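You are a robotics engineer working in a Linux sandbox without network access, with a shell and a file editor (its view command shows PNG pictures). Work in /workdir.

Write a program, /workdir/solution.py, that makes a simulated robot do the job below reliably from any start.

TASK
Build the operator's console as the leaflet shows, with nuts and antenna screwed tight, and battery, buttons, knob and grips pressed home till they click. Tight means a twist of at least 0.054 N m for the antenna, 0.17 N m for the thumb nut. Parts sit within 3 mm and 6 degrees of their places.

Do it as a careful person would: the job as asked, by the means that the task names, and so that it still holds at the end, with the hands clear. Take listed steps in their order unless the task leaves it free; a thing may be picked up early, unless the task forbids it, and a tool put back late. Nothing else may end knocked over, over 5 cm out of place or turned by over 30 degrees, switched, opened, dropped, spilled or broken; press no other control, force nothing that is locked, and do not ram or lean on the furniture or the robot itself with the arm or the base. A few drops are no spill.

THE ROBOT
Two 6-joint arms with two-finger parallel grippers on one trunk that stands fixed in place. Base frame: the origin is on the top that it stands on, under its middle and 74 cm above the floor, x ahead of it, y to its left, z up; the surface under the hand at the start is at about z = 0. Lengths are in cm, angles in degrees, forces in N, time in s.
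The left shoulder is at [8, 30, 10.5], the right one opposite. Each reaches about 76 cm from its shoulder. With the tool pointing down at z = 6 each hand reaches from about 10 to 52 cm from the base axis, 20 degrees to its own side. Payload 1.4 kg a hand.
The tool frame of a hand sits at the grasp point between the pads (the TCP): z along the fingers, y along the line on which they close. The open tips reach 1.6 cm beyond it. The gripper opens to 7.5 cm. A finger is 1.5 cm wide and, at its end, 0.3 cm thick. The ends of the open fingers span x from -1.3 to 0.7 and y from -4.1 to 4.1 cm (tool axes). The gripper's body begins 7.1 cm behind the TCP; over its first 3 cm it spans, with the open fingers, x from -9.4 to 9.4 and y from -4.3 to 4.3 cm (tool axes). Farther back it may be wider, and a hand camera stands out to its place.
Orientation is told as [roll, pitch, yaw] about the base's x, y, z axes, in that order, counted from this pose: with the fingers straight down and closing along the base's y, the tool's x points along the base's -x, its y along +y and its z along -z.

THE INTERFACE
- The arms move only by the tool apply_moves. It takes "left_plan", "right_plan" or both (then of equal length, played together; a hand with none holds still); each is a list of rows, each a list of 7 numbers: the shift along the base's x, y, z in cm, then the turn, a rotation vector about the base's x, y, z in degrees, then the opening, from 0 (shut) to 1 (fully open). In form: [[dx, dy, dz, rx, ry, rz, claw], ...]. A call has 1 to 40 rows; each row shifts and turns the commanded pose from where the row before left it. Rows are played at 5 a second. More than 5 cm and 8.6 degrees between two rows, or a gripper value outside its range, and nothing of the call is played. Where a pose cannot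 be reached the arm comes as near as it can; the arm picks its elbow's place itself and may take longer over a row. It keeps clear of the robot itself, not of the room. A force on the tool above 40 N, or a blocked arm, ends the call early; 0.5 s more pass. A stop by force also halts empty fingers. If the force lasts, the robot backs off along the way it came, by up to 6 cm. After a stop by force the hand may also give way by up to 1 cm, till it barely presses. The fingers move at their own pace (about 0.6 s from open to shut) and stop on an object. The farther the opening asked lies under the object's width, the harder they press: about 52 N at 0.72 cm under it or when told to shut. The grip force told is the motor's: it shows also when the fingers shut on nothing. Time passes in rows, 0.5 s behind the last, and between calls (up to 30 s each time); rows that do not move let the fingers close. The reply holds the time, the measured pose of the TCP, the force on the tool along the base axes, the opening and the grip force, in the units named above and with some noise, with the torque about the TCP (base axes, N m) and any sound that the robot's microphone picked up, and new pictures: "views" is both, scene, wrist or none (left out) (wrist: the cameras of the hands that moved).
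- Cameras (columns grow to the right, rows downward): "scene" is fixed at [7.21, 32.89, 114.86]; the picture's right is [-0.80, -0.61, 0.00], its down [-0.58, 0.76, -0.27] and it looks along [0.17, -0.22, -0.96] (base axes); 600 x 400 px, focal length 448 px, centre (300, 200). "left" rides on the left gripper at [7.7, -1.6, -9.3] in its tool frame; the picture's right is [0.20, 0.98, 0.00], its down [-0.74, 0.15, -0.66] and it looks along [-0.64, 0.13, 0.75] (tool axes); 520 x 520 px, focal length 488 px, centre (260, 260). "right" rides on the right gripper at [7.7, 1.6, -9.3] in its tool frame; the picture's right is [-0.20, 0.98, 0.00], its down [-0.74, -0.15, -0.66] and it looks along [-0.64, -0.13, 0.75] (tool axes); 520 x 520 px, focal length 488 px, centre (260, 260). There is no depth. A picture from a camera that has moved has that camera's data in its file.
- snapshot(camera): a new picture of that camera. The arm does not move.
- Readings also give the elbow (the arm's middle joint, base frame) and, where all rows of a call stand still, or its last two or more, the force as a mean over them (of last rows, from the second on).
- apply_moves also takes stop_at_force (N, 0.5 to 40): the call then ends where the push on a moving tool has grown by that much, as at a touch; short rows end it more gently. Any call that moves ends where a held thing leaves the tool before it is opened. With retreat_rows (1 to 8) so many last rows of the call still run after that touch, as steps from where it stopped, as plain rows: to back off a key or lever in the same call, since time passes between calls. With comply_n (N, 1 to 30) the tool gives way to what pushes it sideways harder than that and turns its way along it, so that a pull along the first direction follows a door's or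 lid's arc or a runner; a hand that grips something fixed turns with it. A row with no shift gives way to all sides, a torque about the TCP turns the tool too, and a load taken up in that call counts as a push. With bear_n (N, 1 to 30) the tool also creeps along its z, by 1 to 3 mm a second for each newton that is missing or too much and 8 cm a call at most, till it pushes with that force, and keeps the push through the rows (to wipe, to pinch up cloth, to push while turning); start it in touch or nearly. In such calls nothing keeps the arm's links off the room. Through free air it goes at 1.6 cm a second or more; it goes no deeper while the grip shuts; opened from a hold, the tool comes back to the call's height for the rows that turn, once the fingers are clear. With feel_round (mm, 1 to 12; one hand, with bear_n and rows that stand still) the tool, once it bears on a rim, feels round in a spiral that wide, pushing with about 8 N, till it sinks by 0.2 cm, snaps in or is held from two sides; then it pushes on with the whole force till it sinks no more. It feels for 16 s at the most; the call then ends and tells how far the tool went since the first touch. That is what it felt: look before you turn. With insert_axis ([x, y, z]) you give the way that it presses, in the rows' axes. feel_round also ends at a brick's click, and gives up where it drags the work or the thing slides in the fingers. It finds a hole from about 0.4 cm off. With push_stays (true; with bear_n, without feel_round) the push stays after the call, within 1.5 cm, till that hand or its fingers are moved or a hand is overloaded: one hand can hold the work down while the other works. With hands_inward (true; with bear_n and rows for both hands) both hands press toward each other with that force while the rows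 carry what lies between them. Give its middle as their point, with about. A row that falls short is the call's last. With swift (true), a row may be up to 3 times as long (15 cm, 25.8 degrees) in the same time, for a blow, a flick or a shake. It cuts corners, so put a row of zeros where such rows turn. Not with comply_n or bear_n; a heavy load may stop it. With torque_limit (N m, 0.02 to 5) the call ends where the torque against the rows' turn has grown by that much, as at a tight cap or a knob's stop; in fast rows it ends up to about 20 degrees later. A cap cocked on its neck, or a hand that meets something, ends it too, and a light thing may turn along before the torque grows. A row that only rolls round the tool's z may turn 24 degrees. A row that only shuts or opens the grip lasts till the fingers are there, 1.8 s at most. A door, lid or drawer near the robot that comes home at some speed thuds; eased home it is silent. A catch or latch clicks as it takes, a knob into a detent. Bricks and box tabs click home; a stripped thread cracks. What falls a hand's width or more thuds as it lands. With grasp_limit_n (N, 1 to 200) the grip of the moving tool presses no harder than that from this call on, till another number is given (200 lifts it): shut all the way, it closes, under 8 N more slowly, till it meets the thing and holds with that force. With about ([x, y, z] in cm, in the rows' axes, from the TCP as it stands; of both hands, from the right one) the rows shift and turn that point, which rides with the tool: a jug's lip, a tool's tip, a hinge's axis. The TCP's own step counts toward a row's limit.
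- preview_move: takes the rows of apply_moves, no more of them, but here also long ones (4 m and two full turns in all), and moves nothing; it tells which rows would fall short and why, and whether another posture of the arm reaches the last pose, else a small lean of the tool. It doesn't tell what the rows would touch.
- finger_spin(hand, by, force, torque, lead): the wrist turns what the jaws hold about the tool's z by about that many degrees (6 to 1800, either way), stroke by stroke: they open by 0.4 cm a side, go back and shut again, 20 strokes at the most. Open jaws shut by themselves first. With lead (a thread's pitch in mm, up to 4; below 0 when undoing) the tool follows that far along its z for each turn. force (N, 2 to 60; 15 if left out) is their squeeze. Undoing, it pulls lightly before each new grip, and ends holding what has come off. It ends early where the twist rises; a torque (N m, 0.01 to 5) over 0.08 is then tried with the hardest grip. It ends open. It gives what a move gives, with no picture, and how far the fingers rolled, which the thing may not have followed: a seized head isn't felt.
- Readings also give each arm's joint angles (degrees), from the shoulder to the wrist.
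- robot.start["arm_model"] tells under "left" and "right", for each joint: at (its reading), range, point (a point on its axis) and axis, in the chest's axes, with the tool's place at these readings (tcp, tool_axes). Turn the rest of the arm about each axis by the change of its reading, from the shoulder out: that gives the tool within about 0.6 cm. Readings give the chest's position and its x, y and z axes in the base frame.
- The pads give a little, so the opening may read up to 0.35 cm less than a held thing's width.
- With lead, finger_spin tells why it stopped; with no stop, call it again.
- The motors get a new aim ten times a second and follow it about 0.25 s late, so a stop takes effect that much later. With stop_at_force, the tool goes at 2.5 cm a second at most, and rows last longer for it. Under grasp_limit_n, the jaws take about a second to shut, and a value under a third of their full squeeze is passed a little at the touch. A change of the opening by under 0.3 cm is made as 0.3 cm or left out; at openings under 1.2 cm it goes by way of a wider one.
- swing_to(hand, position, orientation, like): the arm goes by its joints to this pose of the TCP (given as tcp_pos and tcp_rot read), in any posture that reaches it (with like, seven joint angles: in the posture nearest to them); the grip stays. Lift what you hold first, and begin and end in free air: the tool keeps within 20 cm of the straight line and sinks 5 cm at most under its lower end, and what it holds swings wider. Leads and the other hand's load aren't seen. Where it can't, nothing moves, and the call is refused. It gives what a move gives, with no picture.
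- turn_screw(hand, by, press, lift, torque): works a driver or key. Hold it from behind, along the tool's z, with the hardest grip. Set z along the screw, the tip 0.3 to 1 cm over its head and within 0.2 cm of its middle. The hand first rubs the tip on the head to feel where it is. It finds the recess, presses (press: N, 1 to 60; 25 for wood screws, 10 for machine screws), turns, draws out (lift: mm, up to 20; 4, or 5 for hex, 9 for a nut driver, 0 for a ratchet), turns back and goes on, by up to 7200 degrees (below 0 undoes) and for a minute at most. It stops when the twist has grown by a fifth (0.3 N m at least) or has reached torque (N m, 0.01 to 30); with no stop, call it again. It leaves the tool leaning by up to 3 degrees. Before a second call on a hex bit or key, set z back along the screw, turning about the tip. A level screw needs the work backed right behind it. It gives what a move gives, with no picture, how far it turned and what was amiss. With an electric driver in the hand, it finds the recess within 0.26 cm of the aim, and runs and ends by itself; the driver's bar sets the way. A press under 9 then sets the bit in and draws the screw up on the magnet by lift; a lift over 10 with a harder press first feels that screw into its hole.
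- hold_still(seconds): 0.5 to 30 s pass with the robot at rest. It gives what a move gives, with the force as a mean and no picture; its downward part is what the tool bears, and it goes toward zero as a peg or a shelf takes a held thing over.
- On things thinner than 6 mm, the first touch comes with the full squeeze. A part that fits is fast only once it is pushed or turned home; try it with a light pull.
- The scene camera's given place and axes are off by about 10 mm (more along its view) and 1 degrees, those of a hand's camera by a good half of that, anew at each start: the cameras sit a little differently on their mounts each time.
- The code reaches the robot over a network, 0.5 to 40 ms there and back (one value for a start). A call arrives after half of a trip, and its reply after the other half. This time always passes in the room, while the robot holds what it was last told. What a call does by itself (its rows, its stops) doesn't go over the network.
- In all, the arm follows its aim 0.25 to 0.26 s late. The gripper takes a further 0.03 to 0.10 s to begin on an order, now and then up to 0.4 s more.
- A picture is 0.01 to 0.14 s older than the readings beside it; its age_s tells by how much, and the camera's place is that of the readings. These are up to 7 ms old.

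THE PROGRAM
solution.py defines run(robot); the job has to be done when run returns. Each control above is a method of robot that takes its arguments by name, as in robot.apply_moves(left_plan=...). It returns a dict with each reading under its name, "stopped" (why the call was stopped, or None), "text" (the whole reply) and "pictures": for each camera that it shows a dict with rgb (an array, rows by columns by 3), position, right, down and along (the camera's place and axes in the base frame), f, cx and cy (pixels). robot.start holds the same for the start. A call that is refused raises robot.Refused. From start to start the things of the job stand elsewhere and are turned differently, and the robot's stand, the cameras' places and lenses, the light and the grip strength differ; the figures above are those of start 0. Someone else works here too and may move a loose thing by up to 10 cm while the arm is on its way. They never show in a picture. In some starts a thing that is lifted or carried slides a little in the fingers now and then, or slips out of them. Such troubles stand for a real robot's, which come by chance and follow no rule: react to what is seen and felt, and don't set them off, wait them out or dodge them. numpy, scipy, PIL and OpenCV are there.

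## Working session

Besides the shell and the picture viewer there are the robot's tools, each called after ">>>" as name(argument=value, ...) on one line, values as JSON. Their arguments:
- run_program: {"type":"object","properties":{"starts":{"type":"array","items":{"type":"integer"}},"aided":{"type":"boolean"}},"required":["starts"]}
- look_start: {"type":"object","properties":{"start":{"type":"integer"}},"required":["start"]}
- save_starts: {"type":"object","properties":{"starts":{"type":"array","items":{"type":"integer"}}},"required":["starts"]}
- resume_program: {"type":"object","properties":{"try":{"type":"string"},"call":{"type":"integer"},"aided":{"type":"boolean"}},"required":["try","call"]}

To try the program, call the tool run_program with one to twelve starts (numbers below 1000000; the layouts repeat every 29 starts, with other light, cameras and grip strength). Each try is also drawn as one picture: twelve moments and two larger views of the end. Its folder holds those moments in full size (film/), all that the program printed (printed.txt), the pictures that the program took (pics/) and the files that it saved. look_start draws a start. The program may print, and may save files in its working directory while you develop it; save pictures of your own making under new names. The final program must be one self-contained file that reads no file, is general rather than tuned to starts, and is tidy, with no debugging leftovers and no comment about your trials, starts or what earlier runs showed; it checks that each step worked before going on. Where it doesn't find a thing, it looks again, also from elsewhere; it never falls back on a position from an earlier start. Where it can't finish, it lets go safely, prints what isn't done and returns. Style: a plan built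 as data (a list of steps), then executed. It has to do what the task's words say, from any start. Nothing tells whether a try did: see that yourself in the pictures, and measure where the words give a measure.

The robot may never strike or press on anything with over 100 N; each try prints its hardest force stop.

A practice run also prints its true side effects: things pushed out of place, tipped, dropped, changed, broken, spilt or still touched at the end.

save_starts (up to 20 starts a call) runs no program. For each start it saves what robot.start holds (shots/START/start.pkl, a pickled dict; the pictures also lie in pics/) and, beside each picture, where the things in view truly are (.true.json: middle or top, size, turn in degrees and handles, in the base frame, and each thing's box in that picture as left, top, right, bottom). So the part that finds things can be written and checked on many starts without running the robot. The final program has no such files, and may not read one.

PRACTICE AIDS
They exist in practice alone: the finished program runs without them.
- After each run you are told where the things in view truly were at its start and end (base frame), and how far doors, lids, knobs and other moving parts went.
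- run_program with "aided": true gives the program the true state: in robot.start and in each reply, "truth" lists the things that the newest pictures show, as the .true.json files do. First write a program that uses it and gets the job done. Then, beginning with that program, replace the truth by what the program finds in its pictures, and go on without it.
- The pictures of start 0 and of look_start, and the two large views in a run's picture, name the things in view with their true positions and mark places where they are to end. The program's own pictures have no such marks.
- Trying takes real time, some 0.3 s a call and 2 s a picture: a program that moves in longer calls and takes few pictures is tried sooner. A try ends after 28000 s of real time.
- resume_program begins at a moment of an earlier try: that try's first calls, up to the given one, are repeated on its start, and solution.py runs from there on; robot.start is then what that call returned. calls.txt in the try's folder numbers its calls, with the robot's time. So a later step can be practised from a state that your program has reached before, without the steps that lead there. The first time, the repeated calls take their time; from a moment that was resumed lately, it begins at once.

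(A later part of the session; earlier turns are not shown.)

```bash
cd /workdir; wc -l src/*.py; cat src/e_world.py
```

```text
   151 src/a_geom.py
   152 src/b_parts.py
   244 src/c_vision.py
    79 src/d_arm.py
   312 src/e_world.py
   271 src/f_hand.py
   168 src/g_paths.py
   143 src/h_plan.py
   420 src/i_job.py
  1940 total
# ----------------------------------------------------------------------------------------------
# The world: one Kalman filter holds the errors of both arms and the places of all things
# ----------------------------------------------------------------------------------------------

OFFSETS, SLACK, MOUNT, STAND = (np.arange(6) + 6 * part for part in range(4))
ARM_DOUBT = np.r_[[2, 2, 2, 2.5, 2.5, 3], [0.08, 0.04, 0.05, 0.08, 0.08, 0.1],
                  [0.45, 0.45, 0.8, 0.5, 0.5, 0.5], [0.25, 0.25, 0.5, 0.5, 0.8, 0.1]]
FLAT = [0, 1, 5]


class Thing:
    """Its place is x, y and yaw on the table or, once fitted, in the case; rest is its pose on that place."""

    def __init__(self, kind, slots):
        self.kind, self.slots = kind, slots
        self.rest, self.parent, self.step, self.known = np.eye(4), None, None, False
        self.failures = []


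class World:
    def __init__(self):
        kinds = [kind for kind in KINDS.values() for _ in range(kind.count)]
        first = 2 * len(ARM_DOUBT)
        self.things = [Thing(kind, first + 3 * number + np.arange(3)) for number, kind in enumerate(kinds)]
        self.case, self.hints = self.things[0], []
        self.cov = np.diag(np.r_[ARM_DOUBT, ARM_DOUBT, np.ones(3 * len(kinds))] ** 2)
        self.state = np.zeros(len(self.cov))

    def forget(self, slots, values, spreads):
        self.cov[slots, :] = self.cov[:, slots] = 0
        self.state[slots], self.cov[slots, slots] = values, np.square(spreads)

    def loosen(self, slots, spreads):
        self.cov[slots, slots] += np.square(spreads)

    def put(self, thing, place, spreads=(3, 3, 20), rest=None, parent=None):
        thing.rest, thing.parent, thing.known = np.eye(4) if rest is None else rest, parent, True
        thing.failures = []
        self.forget(thing.slots, place, spreads)

    def lose(self, thing, near):
        """A thing is not where it was thought to be; the search for it will begin near that place."""
        thing.known, thing.parent, thing.step = False, None, None
        self.hints.append((2.0, thing.kind.name, near))

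    def ground(self, thing):
        x, y, yaw = self.state[thing.slots]
        return (self.ground(thing.parent) if thing.parent else np.eye(4)) @ pose([x, y, 0], yaw=yaw)

    def frame(self, thing):
        return self.ground(thing) @ thing.rest

    def loose(self, name):
        return [thing for thing in self.things if thing.kind.name == name and thing.known and not thing.parent]

    def slopes(self, arm, frame, thing=None):
        """How the pose of a frame, as the arm's camera sees it, changes with each entry of the state."""
        slopes = np.zeros((6, len(self.state)))
        _, pivots, axes = arm.chain.links(arm.true(arm.link))
        local = inv(frame) @ arm.stand()
        axes = axes @ local[:3, :3].T
        joints = np.c_[np.radians(np.cross(carry(local, pivots), axes)), axes].T
        slopes[:, arm.slots] = -np.c_[joints, joints, transfer(frame, arm.camera()), transfer(frame, arm.stand())]
        while thing:
            about = self.ground(thing) @ pose(yaw=-self.state[thing.slots[2]])
            slopes[:, thing.slots] = transfer(frame, about)[:, FLAT]
            thing = thing.parent
        return slopes

    def learn(self, slopes, doubt, step, gained):
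        """Takes in a fit that began with this doubt and moved its pose by step."""
        link = self.cov @ slopes.T
        self.state += link @ np.linalg.solve(doubt, step)
        self.cov -= link @ np.linalg.solve(np.eye(6) + gained @ doubt, gained) @ link.T
        self.cov = (self.cov + self.cov.T) / 2


def model_doubt(shape, frame):
    """What a fit cannot tell, because a shape is never quite the thing: mostly its distance and its tilt."""
    ray = carry(inv(frame), [0, 0, 0]) - shape.middle
    doubt = np.diag(np.r_[[0.012] * 3, [0.06 + 1.5 / shape.size] * 3] ** 2)
    doubt[:3, :3] += np.outer(ray, ray) * (0.002 + 0.025 / shape.size) ** 2
    return doubt


class Match:
    """A shape fitted to a picture, from a guess with the given doubt."""

    def __init__(self, picture, shape, guess, doubt, others, start=None):
        self.doubt = doubt + model_doubt(shape, guess)
        ray = carry(guess, shape.middle) @ guess[:3, :3]
        blur = picture.focal / max(norm(ray), 8) * np.sqrt(np.linalg.eigvalsh(doubt[:3, :3])[-1])
        deep = 3 * np.sqrt(unit(ray) @ doubt[:3, :3] @ unit(ray))
        starts = [guess] if start is None else []
        if start is not None or blur > 2.5:
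            starts.insert(0, slide(picture, shape, *((guess, 3 * blur) if start is None else (start, 10)), deep, others)[0])
        fits = []
        for start in starts:
            if not fits or fits[0][1] < 0.65:
                fits.append(fit(picture, shape, guess, self.doubt, others, start))
        self.frame, self.edges, self.gained = max(fits, key=lambda result: result[1])
        self.step = step_of(inv(guess) @ self.frame)
        self.surprise = float(self.step @ np.linalg.solve(self.doubt, self.step))
        self.sight = Sight(picture, shape, self.frame, others)
        self.merit = self.edges * self.sight.likeness * np.exp(-self.surprise / 60)
        self.good = self.edges > 0.5 and self.sight.likeness > 0.15 and self.surprise < 30

    def convinces(self, kind):
        """Whether the fit is good enough for a thing that was not expected there."""
        if not self.good or self.merit < 0.38 or self.sight.likeness < 0.4:
            return False
        if kind.shape.size > 10:
            return self.sight.area > (10000 if kind.period else 3000)
        return self.edges > 0.58 and self.sight.share > 0.7 and self.sight.alone > 0.4


class Look:
    """Brings the world up to date with one picture of a hand's camera."""

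    def __init__(self, world, arm, data):
        self.world, self.arm, self.seen, self.holding = world, arm, {}, False
        self.picture = picture = Picture(data, arm.gains)
        picture.up = arm.camera()[2, :3]
        world.forget(arm.slots[SLACK], 0, ARM_DOUBT[SLACK])
        world.loosen(arm.slots[OFFSETS], [0.02] * 6)
        world.loosen(world.case.slots, [0.02, 0.02, 0.05])
        hand = fingers(arm.opening)
        if not arm.mounted:
            self.find_fingers(hand)
        picture.hand = [(hand, inv(arm.mount()))]
        if arm.held:
            self.holding = self.follow_held()
            picture.hand.append((arm.held.kind.pinched(arm.opening), arm.hold))

    def body(self, thing):
        shape = thing.kind.pinched(self.arm.opening) if thing is self.arm.pinching else thing.kind.shape
        return shape, inv(self.arm.camera()) @ self.world.frame(thing)

    def around(self, shape, frame, things):
        """Those of the things that overlap a shape in the picture."""
        box = self.picture.frames(shape, frame)
        bodies = [self.body(thing) for thing in things if thing.known and box]
        boxes = [self.picture.frames(*body) for body in bodies]
        return [body for body, other in zip(bodies, boxes)
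                if other and (other[0] < box[1] + 10).all() and (other[1] > box[0] - 10).all()]

    def scene(self, thing):
        body = self.body(thing)
        return *body, self.around(*body, [other for other in self.world.things if other is not thing])

    def find_fingers(self, hand):
        """Where the fingers appear tells how the camera sits on the hand."""
        slopes = np.zeros((6, len(self.world.state)))
        slopes[:, self.arm.slots[MOUNT]] = -transfer(np.eye(4), self.arm.mount())
        match = Match(self.picture, hand, inv(self.arm.mount()), slopes @ self.world.cov @ slopes.T, [])
        note("fingers", self.arm.name, match.edges, match.surprise, match.step)  #dbg
        if match.edges > 0.62 and match.surprise < 30:
            self.world.learn(slopes, match.doubt, match.step, match.gained)
            self.arm.mounted = True

    def follow_held(self):
        """Checks that the part is still in the fingers, and takes note where it has slid in them."""
        arm = self.arm
        shape = arm.held.kind.pinched(arm.opening)
        others = self.around(shape, arm.hold, self.world.things)
        about = transfer(arm.grip(), pose(PAD))
        match = None
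        for scale in (1, 4):
            doubt = about @ np.diag((scale * np.array([0.03, 0.02, 0.08, 0.3, 2.0, 0.3])) ** 2) @ about.T
            wider = Match(self.picture, shape, arm.hold, doubt, others)
            note("  held", scale, "edges", wider.edges, "like", wider.sight.likeness, "surprise", wider.surprise, wider.step)  #dbg
            if not match or (wider.edges > match.edges + 0.12 and wider.surprise < 30):
                match = wider
            if match.edges > 0.75:
                break
        corners = [self.picture.project(carry(frame, shape.corners)) for frame in (arm.hold, match.frame)]
        drift = np.linalg.norm(corners[0] - corners[1], axis=1)[self.picture.inside(corners[0])].mean()
        if match.edges > 0.5 and drift > 2.2:
            note("SLID", shape.size, drift, match.step)  #dbg
            arm.hold = match.frame
        return match.edges > 0.15

    def track(self, thing, shift=0.0, start=None):
        """Fits a known thing where it should be, or within shift of that; forgets it where it has gone."""
        world = self.world
        shape, frame, others = self.scene(thing)
        sight, mark = Sight(self.picture, shape, frame, others), thing.parent and shape.size > 8
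        least = 0 if mark else 0.3 if shift else 0.5
        if sight.area < 200 or (sight.share < least and sight.area < 5000) or norm(frame[:3, 3]) > 65:
            return False
        slopes = world.slopes(self.arm, world.frame(thing), thing)
        slots = np.r_[(world.case if mark else thing).slots, self.arm.slots[SLACK]]
        spreads = np.r_[shift, shift, min(10, 60 / shape.size) * shift, [min(shift, 0.5)] * 6]
        leeway = np.c_[slopes[:, slots] * spreads, np.diag([0.5, 0.5, 0.5, 3, 3, 3]) * thing.kind.vague]
        match = Match(self.picture, shape, frame, slopes @ world.cov @ slopes.T + leeway @ leeway.T, others, start)
        match.good |= thing is self.arm.pinching and match.edges > 0.55 and match.surprise < 50
        note("  track", thing.kind.name, shift, "edges", match.edges, "like", match.sight.likeness, "surprise", match.surprise, "share", sight.share, "bare", sight.bare, match.step[:3], match.good)  #dbg
        if match.good:
            world.loosen(slots, spreads)
            world.learn(slopes, match.doubt, match.step, match.gained)
            self.seen[thing] = match
        elif not shift and (not thing.parent or mark and match.edges > 0.5):
            return self.track(thing, 0.3 if mark else 0.7)
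        elif sight.bare > 0.6 and not thing.parent and thing is not world.case:
            thing.known = False
        return match.good

    def gauge(self, thing):
        """Fits a part that may not be down on its seat."""
        shape, frame, others = self.scene(thing)
        slopes = self.world.slopes(self.arm, self.world.frame(thing), thing)
        doubt = slopes @ self.world.cov @ slopes.T + np.diag(np.square([0, 0, 0.3, 2, 2, 0]))
        match = Match(self.picture, shape, frame, doubt, others)
        note("GAUGE", thing.kind.name, "edges", match.edges, "like", match.sight.likeness, "surprise", match.surprise, "share", match.sight.share, match.step)  #dbg
        return match

    def track_all(self):
        """Tracks what is in view, first the parts of the console that show most."""
        things = [thing for thing in self.world.things if thing.known and self.picture.frames(*self.body(thing))]
        for thing in sorted(things, key=lambda one: -Sight(self.picture, *self.scene(one)).area * (not one.kind.vague)):
            self.track(thing)

    def on_table(self, pixels, height):
        camera = self.arm.camera()
        rays = self.picture.rays(pixels) @ camera[:3, :3].T
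        return camera[:3, 3] + rays * (height - camera[2, 3]) / np.minimum(rays[..., 2:], -0.05)

    def height_doubt(self):
        slopes = self.world.slopes(self.arm, pose(self.on_table(self.picture.centre, 0)))[2]
        return np.sqrt(slopes @ self.world.cov @ slopes)

    def place_of(self, frame, rest):
        """The place on the table that a pose in the camera's frame stands for."""
        ground = frame @ inv(rest)
        return [*self.on_table(self.picture.project(ground[:3, 3]), 0)[:2], yaw_of(self.arm.camera() @ ground)]

    def blobs(self):
        """The patches that are neither table nor anything seen, largest first, each with its outline."""
        picture = self.picture
        taken = picture.cover([*picture.hand, *(self.body(thing) for thing in self.seen)])
        taken = cv2.dilate(taken, np.ones((9, 9), np.uint8)) > 0
        mask = cv2.morphologyEx((~picture.bare & ~taken).astype(np.uint8), cv2.MORPH_OPEN, np.ones((3, 3), np.uint8))
        free = cv2.erode((~taken).astype(np.uint8), np.ones((5, 5), np.uint8), borderValue=0) > 0
        count, labels, stats, _ = cv2.connectedComponentsWithStats(mask)
        for number in sorted(range(1, count), key=lambda number: -stats[number, 4]):
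            if stats[number, 4] > 120:
                blob = (labels == number).astype(np.uint8)
                outline = max(cv2.findContours(blob, cv2.RETR_EXTERNAL, cv2.CHAIN_APPROX_NONE)[0], key=len)[:, 0]
                yield np.argwhere(blob)[:, ::-1], outline, free[outline[:, 1], outline[:, 0]]

    def guesses(self, kind, pixels, outline, free):
        """The poses, in the camera's frame, in which a thing of this kind could have made the patch."""
        shape, whole, deep = kind.shape, free.mean() > 0.9, 2.5 * self.height_doubt()
        chords = np.roll(self.on_table(outline, 1), -8, 0) - self.on_table(outline, 1)
        square = np.degrees(np.angle(((chords[:, 0] + 1j * chords[:, 1]) ** 4)[free & np.roll(free, -8)].sum())) / 4
        for rest in [np.eye(4)]:
            middle = carry(rest, shape.middle)
            spot = self.on_table(pixels.mean(0), 0.7 * middle[2])
            yaws = square + np.arange(0, kind.period or 1, 90)
            for yaw in np.r_[yaws - 22, yaws, yaws + 22] if kind.period and shape.size < 16 else yaws:
                frame = inv(self.arm.camera()) @ pose([*spot[:2], 0], yaw=yaw) @ pose([*-middle[:2], 0]) @ rest
                area = Sight(self.picture, shape, frame).area
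                if (0.3 if whole else 0.2) * area < len(pixels) < 2.2 * area:
                    reach = shape.size * (0.18 if whole else 0.32) * self.picture.focal / norm(frame[:3, 3])
                    yield *slide(self.picture, shape, frame, reach, deep), rest

    def identify(self, kind, pixels, outline, free):
        """The best fits of a kind to a patch, or to what the patch has of its colours, each with its rest."""
        every = len(pixels) // 1500 + 1
        colours = self.picture.smooth[pixels[::every, 1], pixels[::every, 0]]
        similar = np.repeat(likeness(colours[:, None], 0.85 * kind.palette).max(1) > 0.4, every)[:len(pixels)]
        pixels = pixels if similar.mean() > 0.55 else pixels[similar]
        if len(pixels) < 120:
            return
        for frame, _, rest in sorted(self.guesses(kind, pixels, outline, free), key=lambda guess: -guess[1])[:3]:
            x, y, yaw = self.place_of(frame, rest)
            ground = pose([x, y, 0], yaw=yaw)
            slopes = self.world.slopes(self.arm, ground @ rest)
            leeway = transfer(ground @ rest, ground)[:, FLAT] * [0.5, 0.5, min(12, 80 / kind.shape.size)]
            doubt = slopes @ self.world.cov @ slopes.T + leeway @ leeway.T
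            frame = inv(self.arm.camera()) @ ground @ rest
            yield Match(self.picture, kind.shape, frame, doubt, self.around(kind.shape, frame, self.seen), frame), rest

    def discover(self):
        """Finds out what the patches are that nothing accounts for."""
        tried = set()
        while blob := next((blob for blob in self.blobs() if len(blob[0]) not in tried), None):
            tried.add(len(blob[0]))
            if norm(self.on_table(blob[0].mean(0), 0) - self.arm.camera()[:3, 3]) < 60:
                self.explain(blob)

    def explain(self, blob):
        world, found = self.world, []
        for kind in KINDS.values():
            missing = [thing for thing in world.things if thing.kind is kind and thing not in self.seen
                       and not thing.parent and thing is not self.arm.held]
            if missing:
                found += [(match, rest, missing) for match, rest in self.identify(kind, *blob)]
        note(" blob", len(blob[0]), self.on_table(blob[0].mean(0), 0)[:2], [(e[2][0].kind.name, f'{e[0].merit:.2f} {e[0].edges:.2f} {e[0].sight.share:.2f}') for e in sorted(found, key=lambda e: -e[0].merit)[:3]])  #dbg
        match, rest, missing = max(found, key=lambda entry: entry[0].merit, default=(None, None, None))
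        if not match:
            return
        kind, place = missing[0].kind, self.place_of(match.frame, rest)
        rival = max((entry[0].merit for entry in found if entry[2][0].kind is not kind), default=0)
        askew = kind.name == "leaflet" and abs(wrap(place[2] + 90)) > 30
        if match.convinces(kind) and match.merit > 1.25 * rival and not askew:
            thing = min(missing, key=lambda one: norm(world.state[one.slots[:2]] - place[:2]) if one.known else 3)
            note(" FOUND", thing.kind.name, np.array(place), thing.known and world.state[thing.slots])  #dbg
            world.put(thing, place, (10, 10, 60), rest)
            self.track(thing, start=match.frame)
        elif match.merit > 0.15:
            world.hints.append((match.merit, kind.name, place))
```

```bash
cd /workdir; cat src/i_job.py
```

```text
# ----------------------------------------------------------------------------------------------
# The job
# ----------------------------------------------------------------------------------------------

LOOKOUTS = [(31, 8), (13, 11), (46, 8), (47, 26), (33, 25), (22, 32), (13, 50), (30, 46), (47, 44), (44, 58), (28, 60)]
PITCH, IDLE_TWIST = 0.1, 0.05


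class Job:
    def __init__(self, robot):
        self.robot, self.world = robot, World()
        self.arms = [Arm(robot, self.world, name) for name in ("left", "right")]
        self.wall = max(45, robot.start["left_tcp_pos"][1] + 8)

    def begin(self):
        for arm in self.arms:
            self.look(arm, self.robot.start)
            arm.swing(arm.q)
        self.survey(lambda: all(thing.known for thing in self.world.things))

    def room(self, arm, but=None):
        return Room(arm, self.wall, but)

    def look(self, arm, reply=None, touching=False):
        reply = reply if reply and arm.name in reply.get("pictures", {}) else self.robot.snapshot(camera=arm.name)
        look = Look(self.world, arm, reply["pictures"][arm.name])
        look.track_all()
        if arm.held and (arm.opening < 0.5 or not (look.holding or touching)):
            shown(look)  #dbg
            raise Trouble("the part has moved in the fingers")
        look.discover()
        if self.world.case.known:
            self.wall = self.world.frame(self.world.case)[1, 3] + 58
        shown(look)  #dbg
        return look

    def cloud(self, arm):
        cloud = hand_cloud(max(arm.opening, arm.claw * WIDEST))
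        return np.vstack([cloud, part_cloud(arm.held.kind, arm.grip())]) if arm.held else cloud

    def drive(self, arm, goal, level=CRUISE, **options):
        room, cloud = self.room(arm), self.cloud(arm)
        path = room.route(arm.link, goal, cloud, level)
        if path is None:
            first, second = room.route(arm.link, PARK, cloud, level), room.route(PARK, goal, cloud, level)
            if first is None or second is None:
                raise Trouble("there is no free way for the arm")
            path = first + second
        return arm.move(path, **options)

    def park(self, arm, turns=(45, 25, 0)):
        """Folds an arm away, turned outward as far as the wall allows."""
        postures = PARK - np.outer(turns, np.eye(6)[0])
        goal = postures[np.append(self.room(arm).clearance(postures, self.cloud(arm))[:-1] > 2.5, True).argmax()]
        if np.abs(arm.link - goal).max() > 5:
            try:
                self.drive(arm, goal)
            except Trouble:
                if arm.held or arm.height(PAD) < 6:
                    raise
                arm.swing(goal)

    def travel(self, arm, goal, level=CRUISE):
        """Moves an arm to a posture, with the other one out of the way, and looks."""
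        self.park(self.arms[arm is self.arms[0]])
        return self.look(arm, self.drive(arm, goal, level, views="wrist"))

    def view(self, spot, distance=34.0):
        """Looks down on a spot of the table with the nearer hand."""
        spot = np.array([*spot[:2], 0.0])
        for arm in sorted(self.arms, key=lambda one: -one.side * spot[1])[:1 if abs(spot[1]) > 12 else 2]:
            for reach in (distance, 0.85 * distance, 1.15 * distance):
                posture = self.room(arm).viewpoint(spot, reach)
                if posture is not None:
                    arm.claw = 1.0
                    with suppress(Trouble):
                        return self.travel(arm, posture)
        note("NO VIEW", spot)  #dbg
        return None

    def survey(self, done, shift=0.0):
        """Looks over the table, side by side and from the middle outward, until done() says so."""
        for side in (1, -1):
            for x, y in LOOKOUTS:
                middle = self.world.state[self.world.case.slots[1]] if self.world.case.known else 0
                if done():
                    return
                if abs(side * y - middle) < 56:
                    self.view([x + shift, side * (y + shift)])

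    def find(self, name):
        """The loose things of a kind; looks again, closer and from elsewhere, until there is one."""
        world = self.world
        for shift in (0, -5, 4):
            hints = sorted((hint for hint in world.hints if hint[1] == name), key=lambda hint: -hint[0])
            world.hints = [hint for hint in world.hints if hint[1] != name]
            for _, _, place in hints[:4]:
                if not world.loose(name):
                    self.view(place, 27)
            self.survey(lambda: world.loose(name), shift)
            if world.loose(name):
                return world.loose(name)
        raise Trouble(f"the {name} is nowhere to be seen")

    def base(self, step):
        """The thing that a step's part goes onto, and the part's place on it."""
        bases = [thing for thing in self.world.things if thing.kind.name == step.base and (thing.step or step.base == "case")]
        base = min(bases, key=lambda thing: norm(np.subtract(step.place, thing.step.place)) if thing.step else 0)
        return base, np.subtract(step.place, base.step.place if base.step else 0)

    def seat(self, step):
        base, place = self.base(step)
        return self.world.ground(base) @ pose([*place, step.seat])

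    def home_in(self, arm, target, point, gap, tolerance, lever=0.0):
        """Hovers gap above the pose target(), so that lowering the shoulder alone lands a point of the tool there."""
        look = None
        for count in range(7):
            goal = target()
            height = carry(goal, point)[2]
            miss = norm(arm.miss(goal, point, lever))
            tilt = tilt_of(goal @ inv(arm.tool(arm.lowered(arm.link, point, height))))
            far = arm.height(point) > height + gap + 0.6
            astray = miss > (0.5 if lever else 0.75) or tilt > (1.5 if far else 3 + 0.5 * count)
            note("  home", miss * 10, "over", arm.height(point) - height, "tilt", tilt)  #dbg
            if look and not astray and miss < 1.3 * tolerance and arm.height(point) > height + 0.15:
                break
            if astray:
                hover = arm.lowered(arm.posture(goal, arm.link)[0], point, height + gap)
                arm.move(self.room(arm).column(hover, arm.height(point) - height - gap)[::-1], 0.3)
            if not -0.25 < arm.height(point) - height - gap < 0.45:
                arm.sink(point, height + gap)
            if look:
                with suppress(Unreachable):
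                    arm.trim(goal, point, lever, tolerance)
            look = self.look(arm)
        return look

    def hover(self, grip, frame):
        """Looks at a pose of a part from above, with the hand ready for a grip on it."""
        grip.arm.claw = grip.opening / WIDEST
        return self.travel(grip.arm, self.room(grip.arm).column(grip.arm.posture(frame @ grip.tool)[0], 6.5)[-1])

    def pick(self, thing, grip):
        arm, world, kind = grip.arm, self.world, thing.kind
        before = world.frame(thing)
        thing.failures.append((self.arms.index(arm), (before @ grip.tool)[:3, :3]))
        look = self.hover(grip, before)
        if thing not in look.seen:
            world.lose(thing, before[:2, 3])
        if thing not in look.seen or norm((world.frame(thing) - before)[:2, 3]) > 2:
            thing.failures = thing.failures[:-1]
            raise Trouble(f"the {kind.name} is not where it was")

        def target():
            return world.frame(thing) @ grip.tool

        if np.isinf(rate(self.room(arm, thing), target(), grip.opening, 1.5, -0.1)):
            raise Trouble(f"something is in the way of the {kind.name}")
        self.home_in(arm, target, PAD, 0.6, 0.08, 2.0 if kind.period else 0.0)
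        self.look(arm, arm.settle(PAD, carry(target(), PAD)[2], views="wrist"))
        if norm(arm.miss(target(), PAD, 0)) > 0.45:
            raise Trouble(f"the fingers are not round the middle of the {kind.name}")
        arm.pinch(thing)
        if not kind.period:
            world.state[thing.slots[2]] += yaw_of(inv(world.frame(thing)) @ arm.tool() @ pose(axes=DOWN))
        look = Look(world, arm, self.robot.snapshot(camera=arm.name)["pictures"][arm.name])
        if not look.track(thing, 0.15) or abs(arm.opening - grip.width) > (1.1 if kind.soft else 0.6):
            raise Trouble(f"the fingers have not taken the {kind.name} properly")
        arm.held, arm.hold, thing.known = thing, inv(arm.camera()) @ world.frame(thing), False
        arm.felt = np.zeros(3)
        note("GRIP", kind.name, arm.name, "opening", arm.opening, "pad in part", carry(inv(arm.grip()), PAD), "off", step_of(inv(grip.tool) @ inv(arm.grip())))  #dbg
        shown(look)  #dbg

    def bring(self, arm, frame, rise):
        """Carries the held part to rise above a pose or one that is as good; returns the turn between the two."""
        kind = arm.held.kind
        turns = np.array([pose(yaw=yaw) for yaw in range(0, 360, kind.period or 10)])
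        for _ in range(4):
            room, grip = self.room(arm), arm.grip()
            tools = frame @ turns @ inv(grip)
            costs = np.min([rate(room, pose(UP * lift) @ tools, arm.opening + LET_GO, min(rise, 2.5) - lift) + 20 * lift
                            for lift in (0, 0.4)], axis=0)
            if not np.isfinite(costs.min()):
                raise Trouble("the hand cannot get there with this grip")
            if kind.tight:
                costs -= 0.2 * np.cumprod([np.roll(np.isfinite(costs), count) for count in range(20)], axis=0).sum(0)
            best = costs.argmin()
            self.travel(arm, room.column(arm.posture(tools[best])[0], rise)[-1], 3)
            if norm(step_of(inv(grip) @ arm.grip()) / [1, 1, 1, 10, 10, 10]) < 0.5:
                return turns[best]
        raise Trouble("the part keeps sliding in the fingers")

    def let_go(self, arm):
        """Opens the fingers, rises and looks down."""
        arm.held = None
        if arm.pinching:
            arm.spread(LET_GO + (arm.pinching.kind.widths[0] if arm.pinching.kind.soft else arm.opening + 0.2))
        return self.look(arm, arm.move(self.room(arm).column(arm.link, 6.5)[1:], 0.4, views="wrist"))

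    def set_down(self, arm, frame):
        thing = arm.held
        frame = frame @ self.bring(arm, frame, 2.5)
        point = arm.grip()[:3, 3]
        arm.move(self.room(arm).column(arm.posture(frame @ inv(arm.grip()), arm.link)[0], 2)[::-1], 0.2, False)
        arm.sink(point, -0.2, 2)
        arm.relax()
        there = arm.tool() @ arm.grip()
        self.world.put(thing, [*there[:2, 3], yaw_of(there)], (0.3, 0.3, 3))
        self.let_go(arm)

    def plan(self, step):
        """The best way to a step's seat for one of its parts; where there is none, the parts get a closer look."""
        for gape in GAPES:
            things = [thing for thing in self.world.things if thing.step == step] or self.find(step.part)
            if any(feet_near(self.world.frame(thing)) for thing in things):
                for arm in self.arms:
                    self.park(arm)
            plan = min((Planner([self.room(arm, thing) for arm in self.arms], thing, self.seat(step), step, gape)
                        for thing in things), key=lambda one: one.cost)
            note("PLAN", step.part, plan.cost, plan.grip.arm.name, plan.frame[:2, 3], "lean", np.degrees(np.arcsin(-plan.grip.tool[2, :2])), None if plan.relay is None else plan.relay[:2, 3], gape)  #dbg
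            if np.isfinite(plan.cost):
                return plan
            self.view(plan.frame[:2, 3], 27)
        raise Trouble(f"no grip suits the {step.part}")

    def fetch(self, step):
        """Takes a step's part in a grip with which it can be fitted; returns the arm that has it."""
        for _ in range(3):
            plan = self.plan(step)
            if step.gate and plan.relay is None:
                self.hover(plan.grip, self.seat(step))
            self.pick(plan.thing, plan.grip)
            if plan.relay is None:
                return plan.grip.arm
            self.set_down(plan.grip.arm, plan.relay)
        raise Trouble(f"the {step.part} cannot be brought to its place")

    def engage(self, arm, step):
        """Brings the held part into its pocket or onto its pin. A first touch beside a pin's middle tells its height."""
        thing, lever = arm.held, arm.held.kind.lever
        turned = self.bring(arm, self.seat(step), max(step.entry + 1.8, step.gate + 2.4) - step.seat)

        def approach(height, aside, gap, tolerance):
            def target():
                return self.seat(step) @ turned @ pose(UP * (height - step.seat)) @ inv(arm.grip()) @ pose([0, aside, 0])
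            self.home_in(arm, target, arm.grip()[:3, 3], gap, tolerance, lever)

        def sunk():
            """How far under the entry the part seems to have got."""
            self.look(arm, arm.play([arm.aim], views="wrist"), True)
            note("SUNK", step.part, aside, "below entry", step.entry - arm.level(), step_of(inv(self.seat(step) @ turned) @ arm.tool() @ arm.grip()))  #dbg
            tell(self, arm.reply, [step.part])  #dbg
            return step.entry - arm.level()

        if step.gate:
            approach(step.gate, 0, 1.1, 0.15)
            arm.sink(arm.grip()[:3, 3], step.gate - 0.7)
        asides = [0.55, -0.65] if step.base != "case" or step.action == "screw" else []
        least, arm.clicked = 0.45, False
        for _ in range(6):
            aside = asides.pop(0) if asides else 0
            approach(step.entry, aside, 0.6, 0.12 if aside else 0.05)
            reach, force = (0.5, 3) if aside else (0.4 if step.action == "screw" else 0.8, 4)
            arm.sink(arm.grip()[:3, 3], step.entry - reach, force)
            under = sunk()
            if arm.clicked or not aside and (under > least or arm.wiggle(lever)):
                base, place = self.base(step)
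                rest = pose(UP * (step.entry - (under if under > least else sunk())))
                self.world.put(thing, [*place, yaw_of(turned)], (0.06, 0.06, 0.3 + 0.8 / max(lever, 1)), rest, base)
                thing.step, thing.known = step, False
                return
            if under < 0.35 or not aside:
                ray, asides = unit(arm.hold[:3, 3]), []
                arm.felt += ray * (under - 0.06) / (arm.camera()[2, :3] @ ray)
            least = 0.23
            arm.sink(arm.grip()[:3, 3], step.entry + 0.7)
        raise Trouble(f"the {step.part} does not go in")

    def lay(self, arm, step):
        kind = arm.held.kind
        for _ in range(3):
            arm.push(max(arm.level() - step.seat, 0), 3)
            reply = arm.reply  #dbg
            note("PUSH lay", step_of(inv(self.seat(step)) @ arm.tool() @ arm.grip()), reply[arm.name + "_force"])  #dbg
            tell(self, reply, [step.part])  #dbg
            if kind.soft or arm.level() < step.seat + 0.45:
                return
            arm.push(0.2, 3)
            if not arm.wiggle(kind.lever):
                break
        arm.held.step = None
        raise Trouble(f"the {step.part} does not go down")

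    def press(self, arm, step):
        for force in (8, 14, 17, 20):
            if arm.clicked:
                return
            arm.push(0.2, force, upright=force > 14)
            reply = arm.reply  #dbg
            note("PUSH", force, step_of(inv(self.seat(step)) @ arm.tool() @ arm.grip()), reply[arm.name + "_force"])  #dbg
            tell(self, reply, [step.part])  #dbg
        if not arm.clicked:
            arm.held.step = None
            raise Trouble(f"the {step.part} does not click")

    def stroke(self, arm, point, twists, enough, pace):
        """Turns what the hand grips as far as the wrist goes, a little at a time; returns the angle and the twist."""
        postures, done, twist = arm.orbit(arm.tool(), carry(arm.tool(), point), -1)[1:], 0, 0.0
        while done < len(postures) and twist < enough:
            part = postures[done:done + (1 if twist > 0.05 else pace)]
            twists.append(arm.move(part, 0.95, False)[arm.name + "_torque"][2])
            done, twist = done + len(part), twists[-1] - np.median(twists)
            note("SPUN", done * NOTCH, "twist", twist, twists[-1], arm.reply[arm.name + "_force"], "pad", arm.height(PAD))  #dbg
            tell(self, arm.reply, ["thumb nut", "antenna"])  #dbg
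        return done * NOTCH, twist

    def regrip(self, arm, thing):
        """Opens the fingers round a part on its thread, turns them back and shuts them again."""
        width, height = arm.opening, thing.rest[2, 3] + thing.kind.level
        arm.relax()
        arm.held = None
        arm.spread(width + 2.0)

        def target():
            yaw = yaw_of(arm.tool() @ pose(axes=DOWN))
            return pose([*self.world.ground(thing)[:2, 3], height], turn([0, 0, yaw]) @ DOWN) @ pose(-PAD)

        look = self.look(arm, arm.move(arm.orbit(target(), carry(target(), PAD), 1), free=False, views="wrist"))
        note("SPUN back", carry(arm.tool(), PAD) - carry(target(), PAD), "rest", thing.rest[2, 3])  #dbg
        look.gauge(thing)  #dbg
        if abs(arm.height(PAD) - height) > 0.25:
            arm.settle(PAD, height)
        arm.trim(target(), PAD, 0, 0.15)
        arm.pinch(thing)
        note("SPUN grip", carry(arm.tool(), PAD) - carry(target(), PAD), arm.opening)  #dbg
        if abs(arm.opening - width) > 0.35:
            raise Trouble(f"the fingers have missed the {thing.kind.name}")

    def screw(self, arm, step):
        thing, point, twists = arm.held, arm.grip()[:3, 3], [IDLE_TWIST] * 5
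        enough, height = thing.kind.tight + 0.11, thing.rest[2, 3]
        arm.relax()
        for _ in range(50):
            angle, twist = self.stroke(arm, point, twists, enough, 4 if height > step.seat + 0.17 else 2)
            height -= PITCH * angle / 360
            thing.rest[2, 3], point = max(height, step.seat), PAD
            note("STROKE", angle, height, twist)  #dbg
            if twist >= enough:
                return
            if height < step.seat - 0.5:
                break
            self.regrip(arm, thing)
        raise Trouble(f"the {step.part} does not get tight")

    def leave(self, arm, thing):
        """Lets go of a fitted part and checks, by how far the hand got and by a picture, that it is down on its seat."""
        step = thing.step
        felt = arm.level() - step.seat if step.action == "lay" and not thing.kind.soft else 0.0
        arm.relax()
        look = self.let_go(arm)
        thing.rest[2, 3], thing.known = step.seat, True
        match = look.gauge(thing)
        if match.edges < 0.45:
            match = (self.view(self.seat(step)[:2, 3], 30) or look).gauge(thing)
        if match.edges < 0.3 and step.action == "lay":
            self.world.lose(thing, self.seat(step)[:2, 3])
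            raise Trouble(f"the {step.part} is not in its place")
        if felt + match.step[2] > 0.8:
            raise Trouble(f"the {step.part} is not down on its seat")

    def install(self, step):
        """Does one step of the plan, anew from what is seen where something goes wrong; tells whether it is done."""
        for _ in range(8):
            try:
                arm = self.fetch(step)
                thing = arm.held
                if not thing.step:
                    self.engage(arm, step)
                getattr(self, step.action)(arm, step)
                self.leave(arm, thing)
                tell(self, arm.reply, [step.part])  #dbg
                note("DONE", step.part)  #dbg
                return True
            except (Trouble, self.robot.Refused) as trouble:
                note("TROUBLE", str(trouble))  #dbg
                self.recover(step)
        return False

    def recover(self, step):
        """Leaves the hands empty and in free air."""
        for arm in self.arms:
            thing = arm.held
            if arm.pinching:
                with suppress(Trouble):
                    arm.relax()
            if thing and not thing.step and arm.opening > 0.5:
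                places = free_places(self.room(arm), thing.kind, [arm], arm.tool()[:2, 3])
                for frame in [*islice(places, 6), self.world.ground(thing)]:
                    if arm.held:
                        with suppress(Trouble):
                            self.set_down(arm, frame)
            elif thing and not thing.step:
                self.world.lose(thing, arm.tool()[:2, 3])
            if arm.pinching or arm.height(PAD) < CRUISE:
                with suppress(Trouble):
                    self.let_go(arm)
        for thing in self.world.things:
            thing.known |= thing.step == step


def run(robot):
    job, undone = Job(robot), list(PLAN)
    job.begin()
    while undone and job.install(undone[0]):
        undone.pop(0)
    for arm in job.arms:
        with suppress(Trouble, robot.Refused):
            job.park(arm)
    print("Not done: " + ", ".join(step.part for step in undone) if undone else "The console is built.")
```

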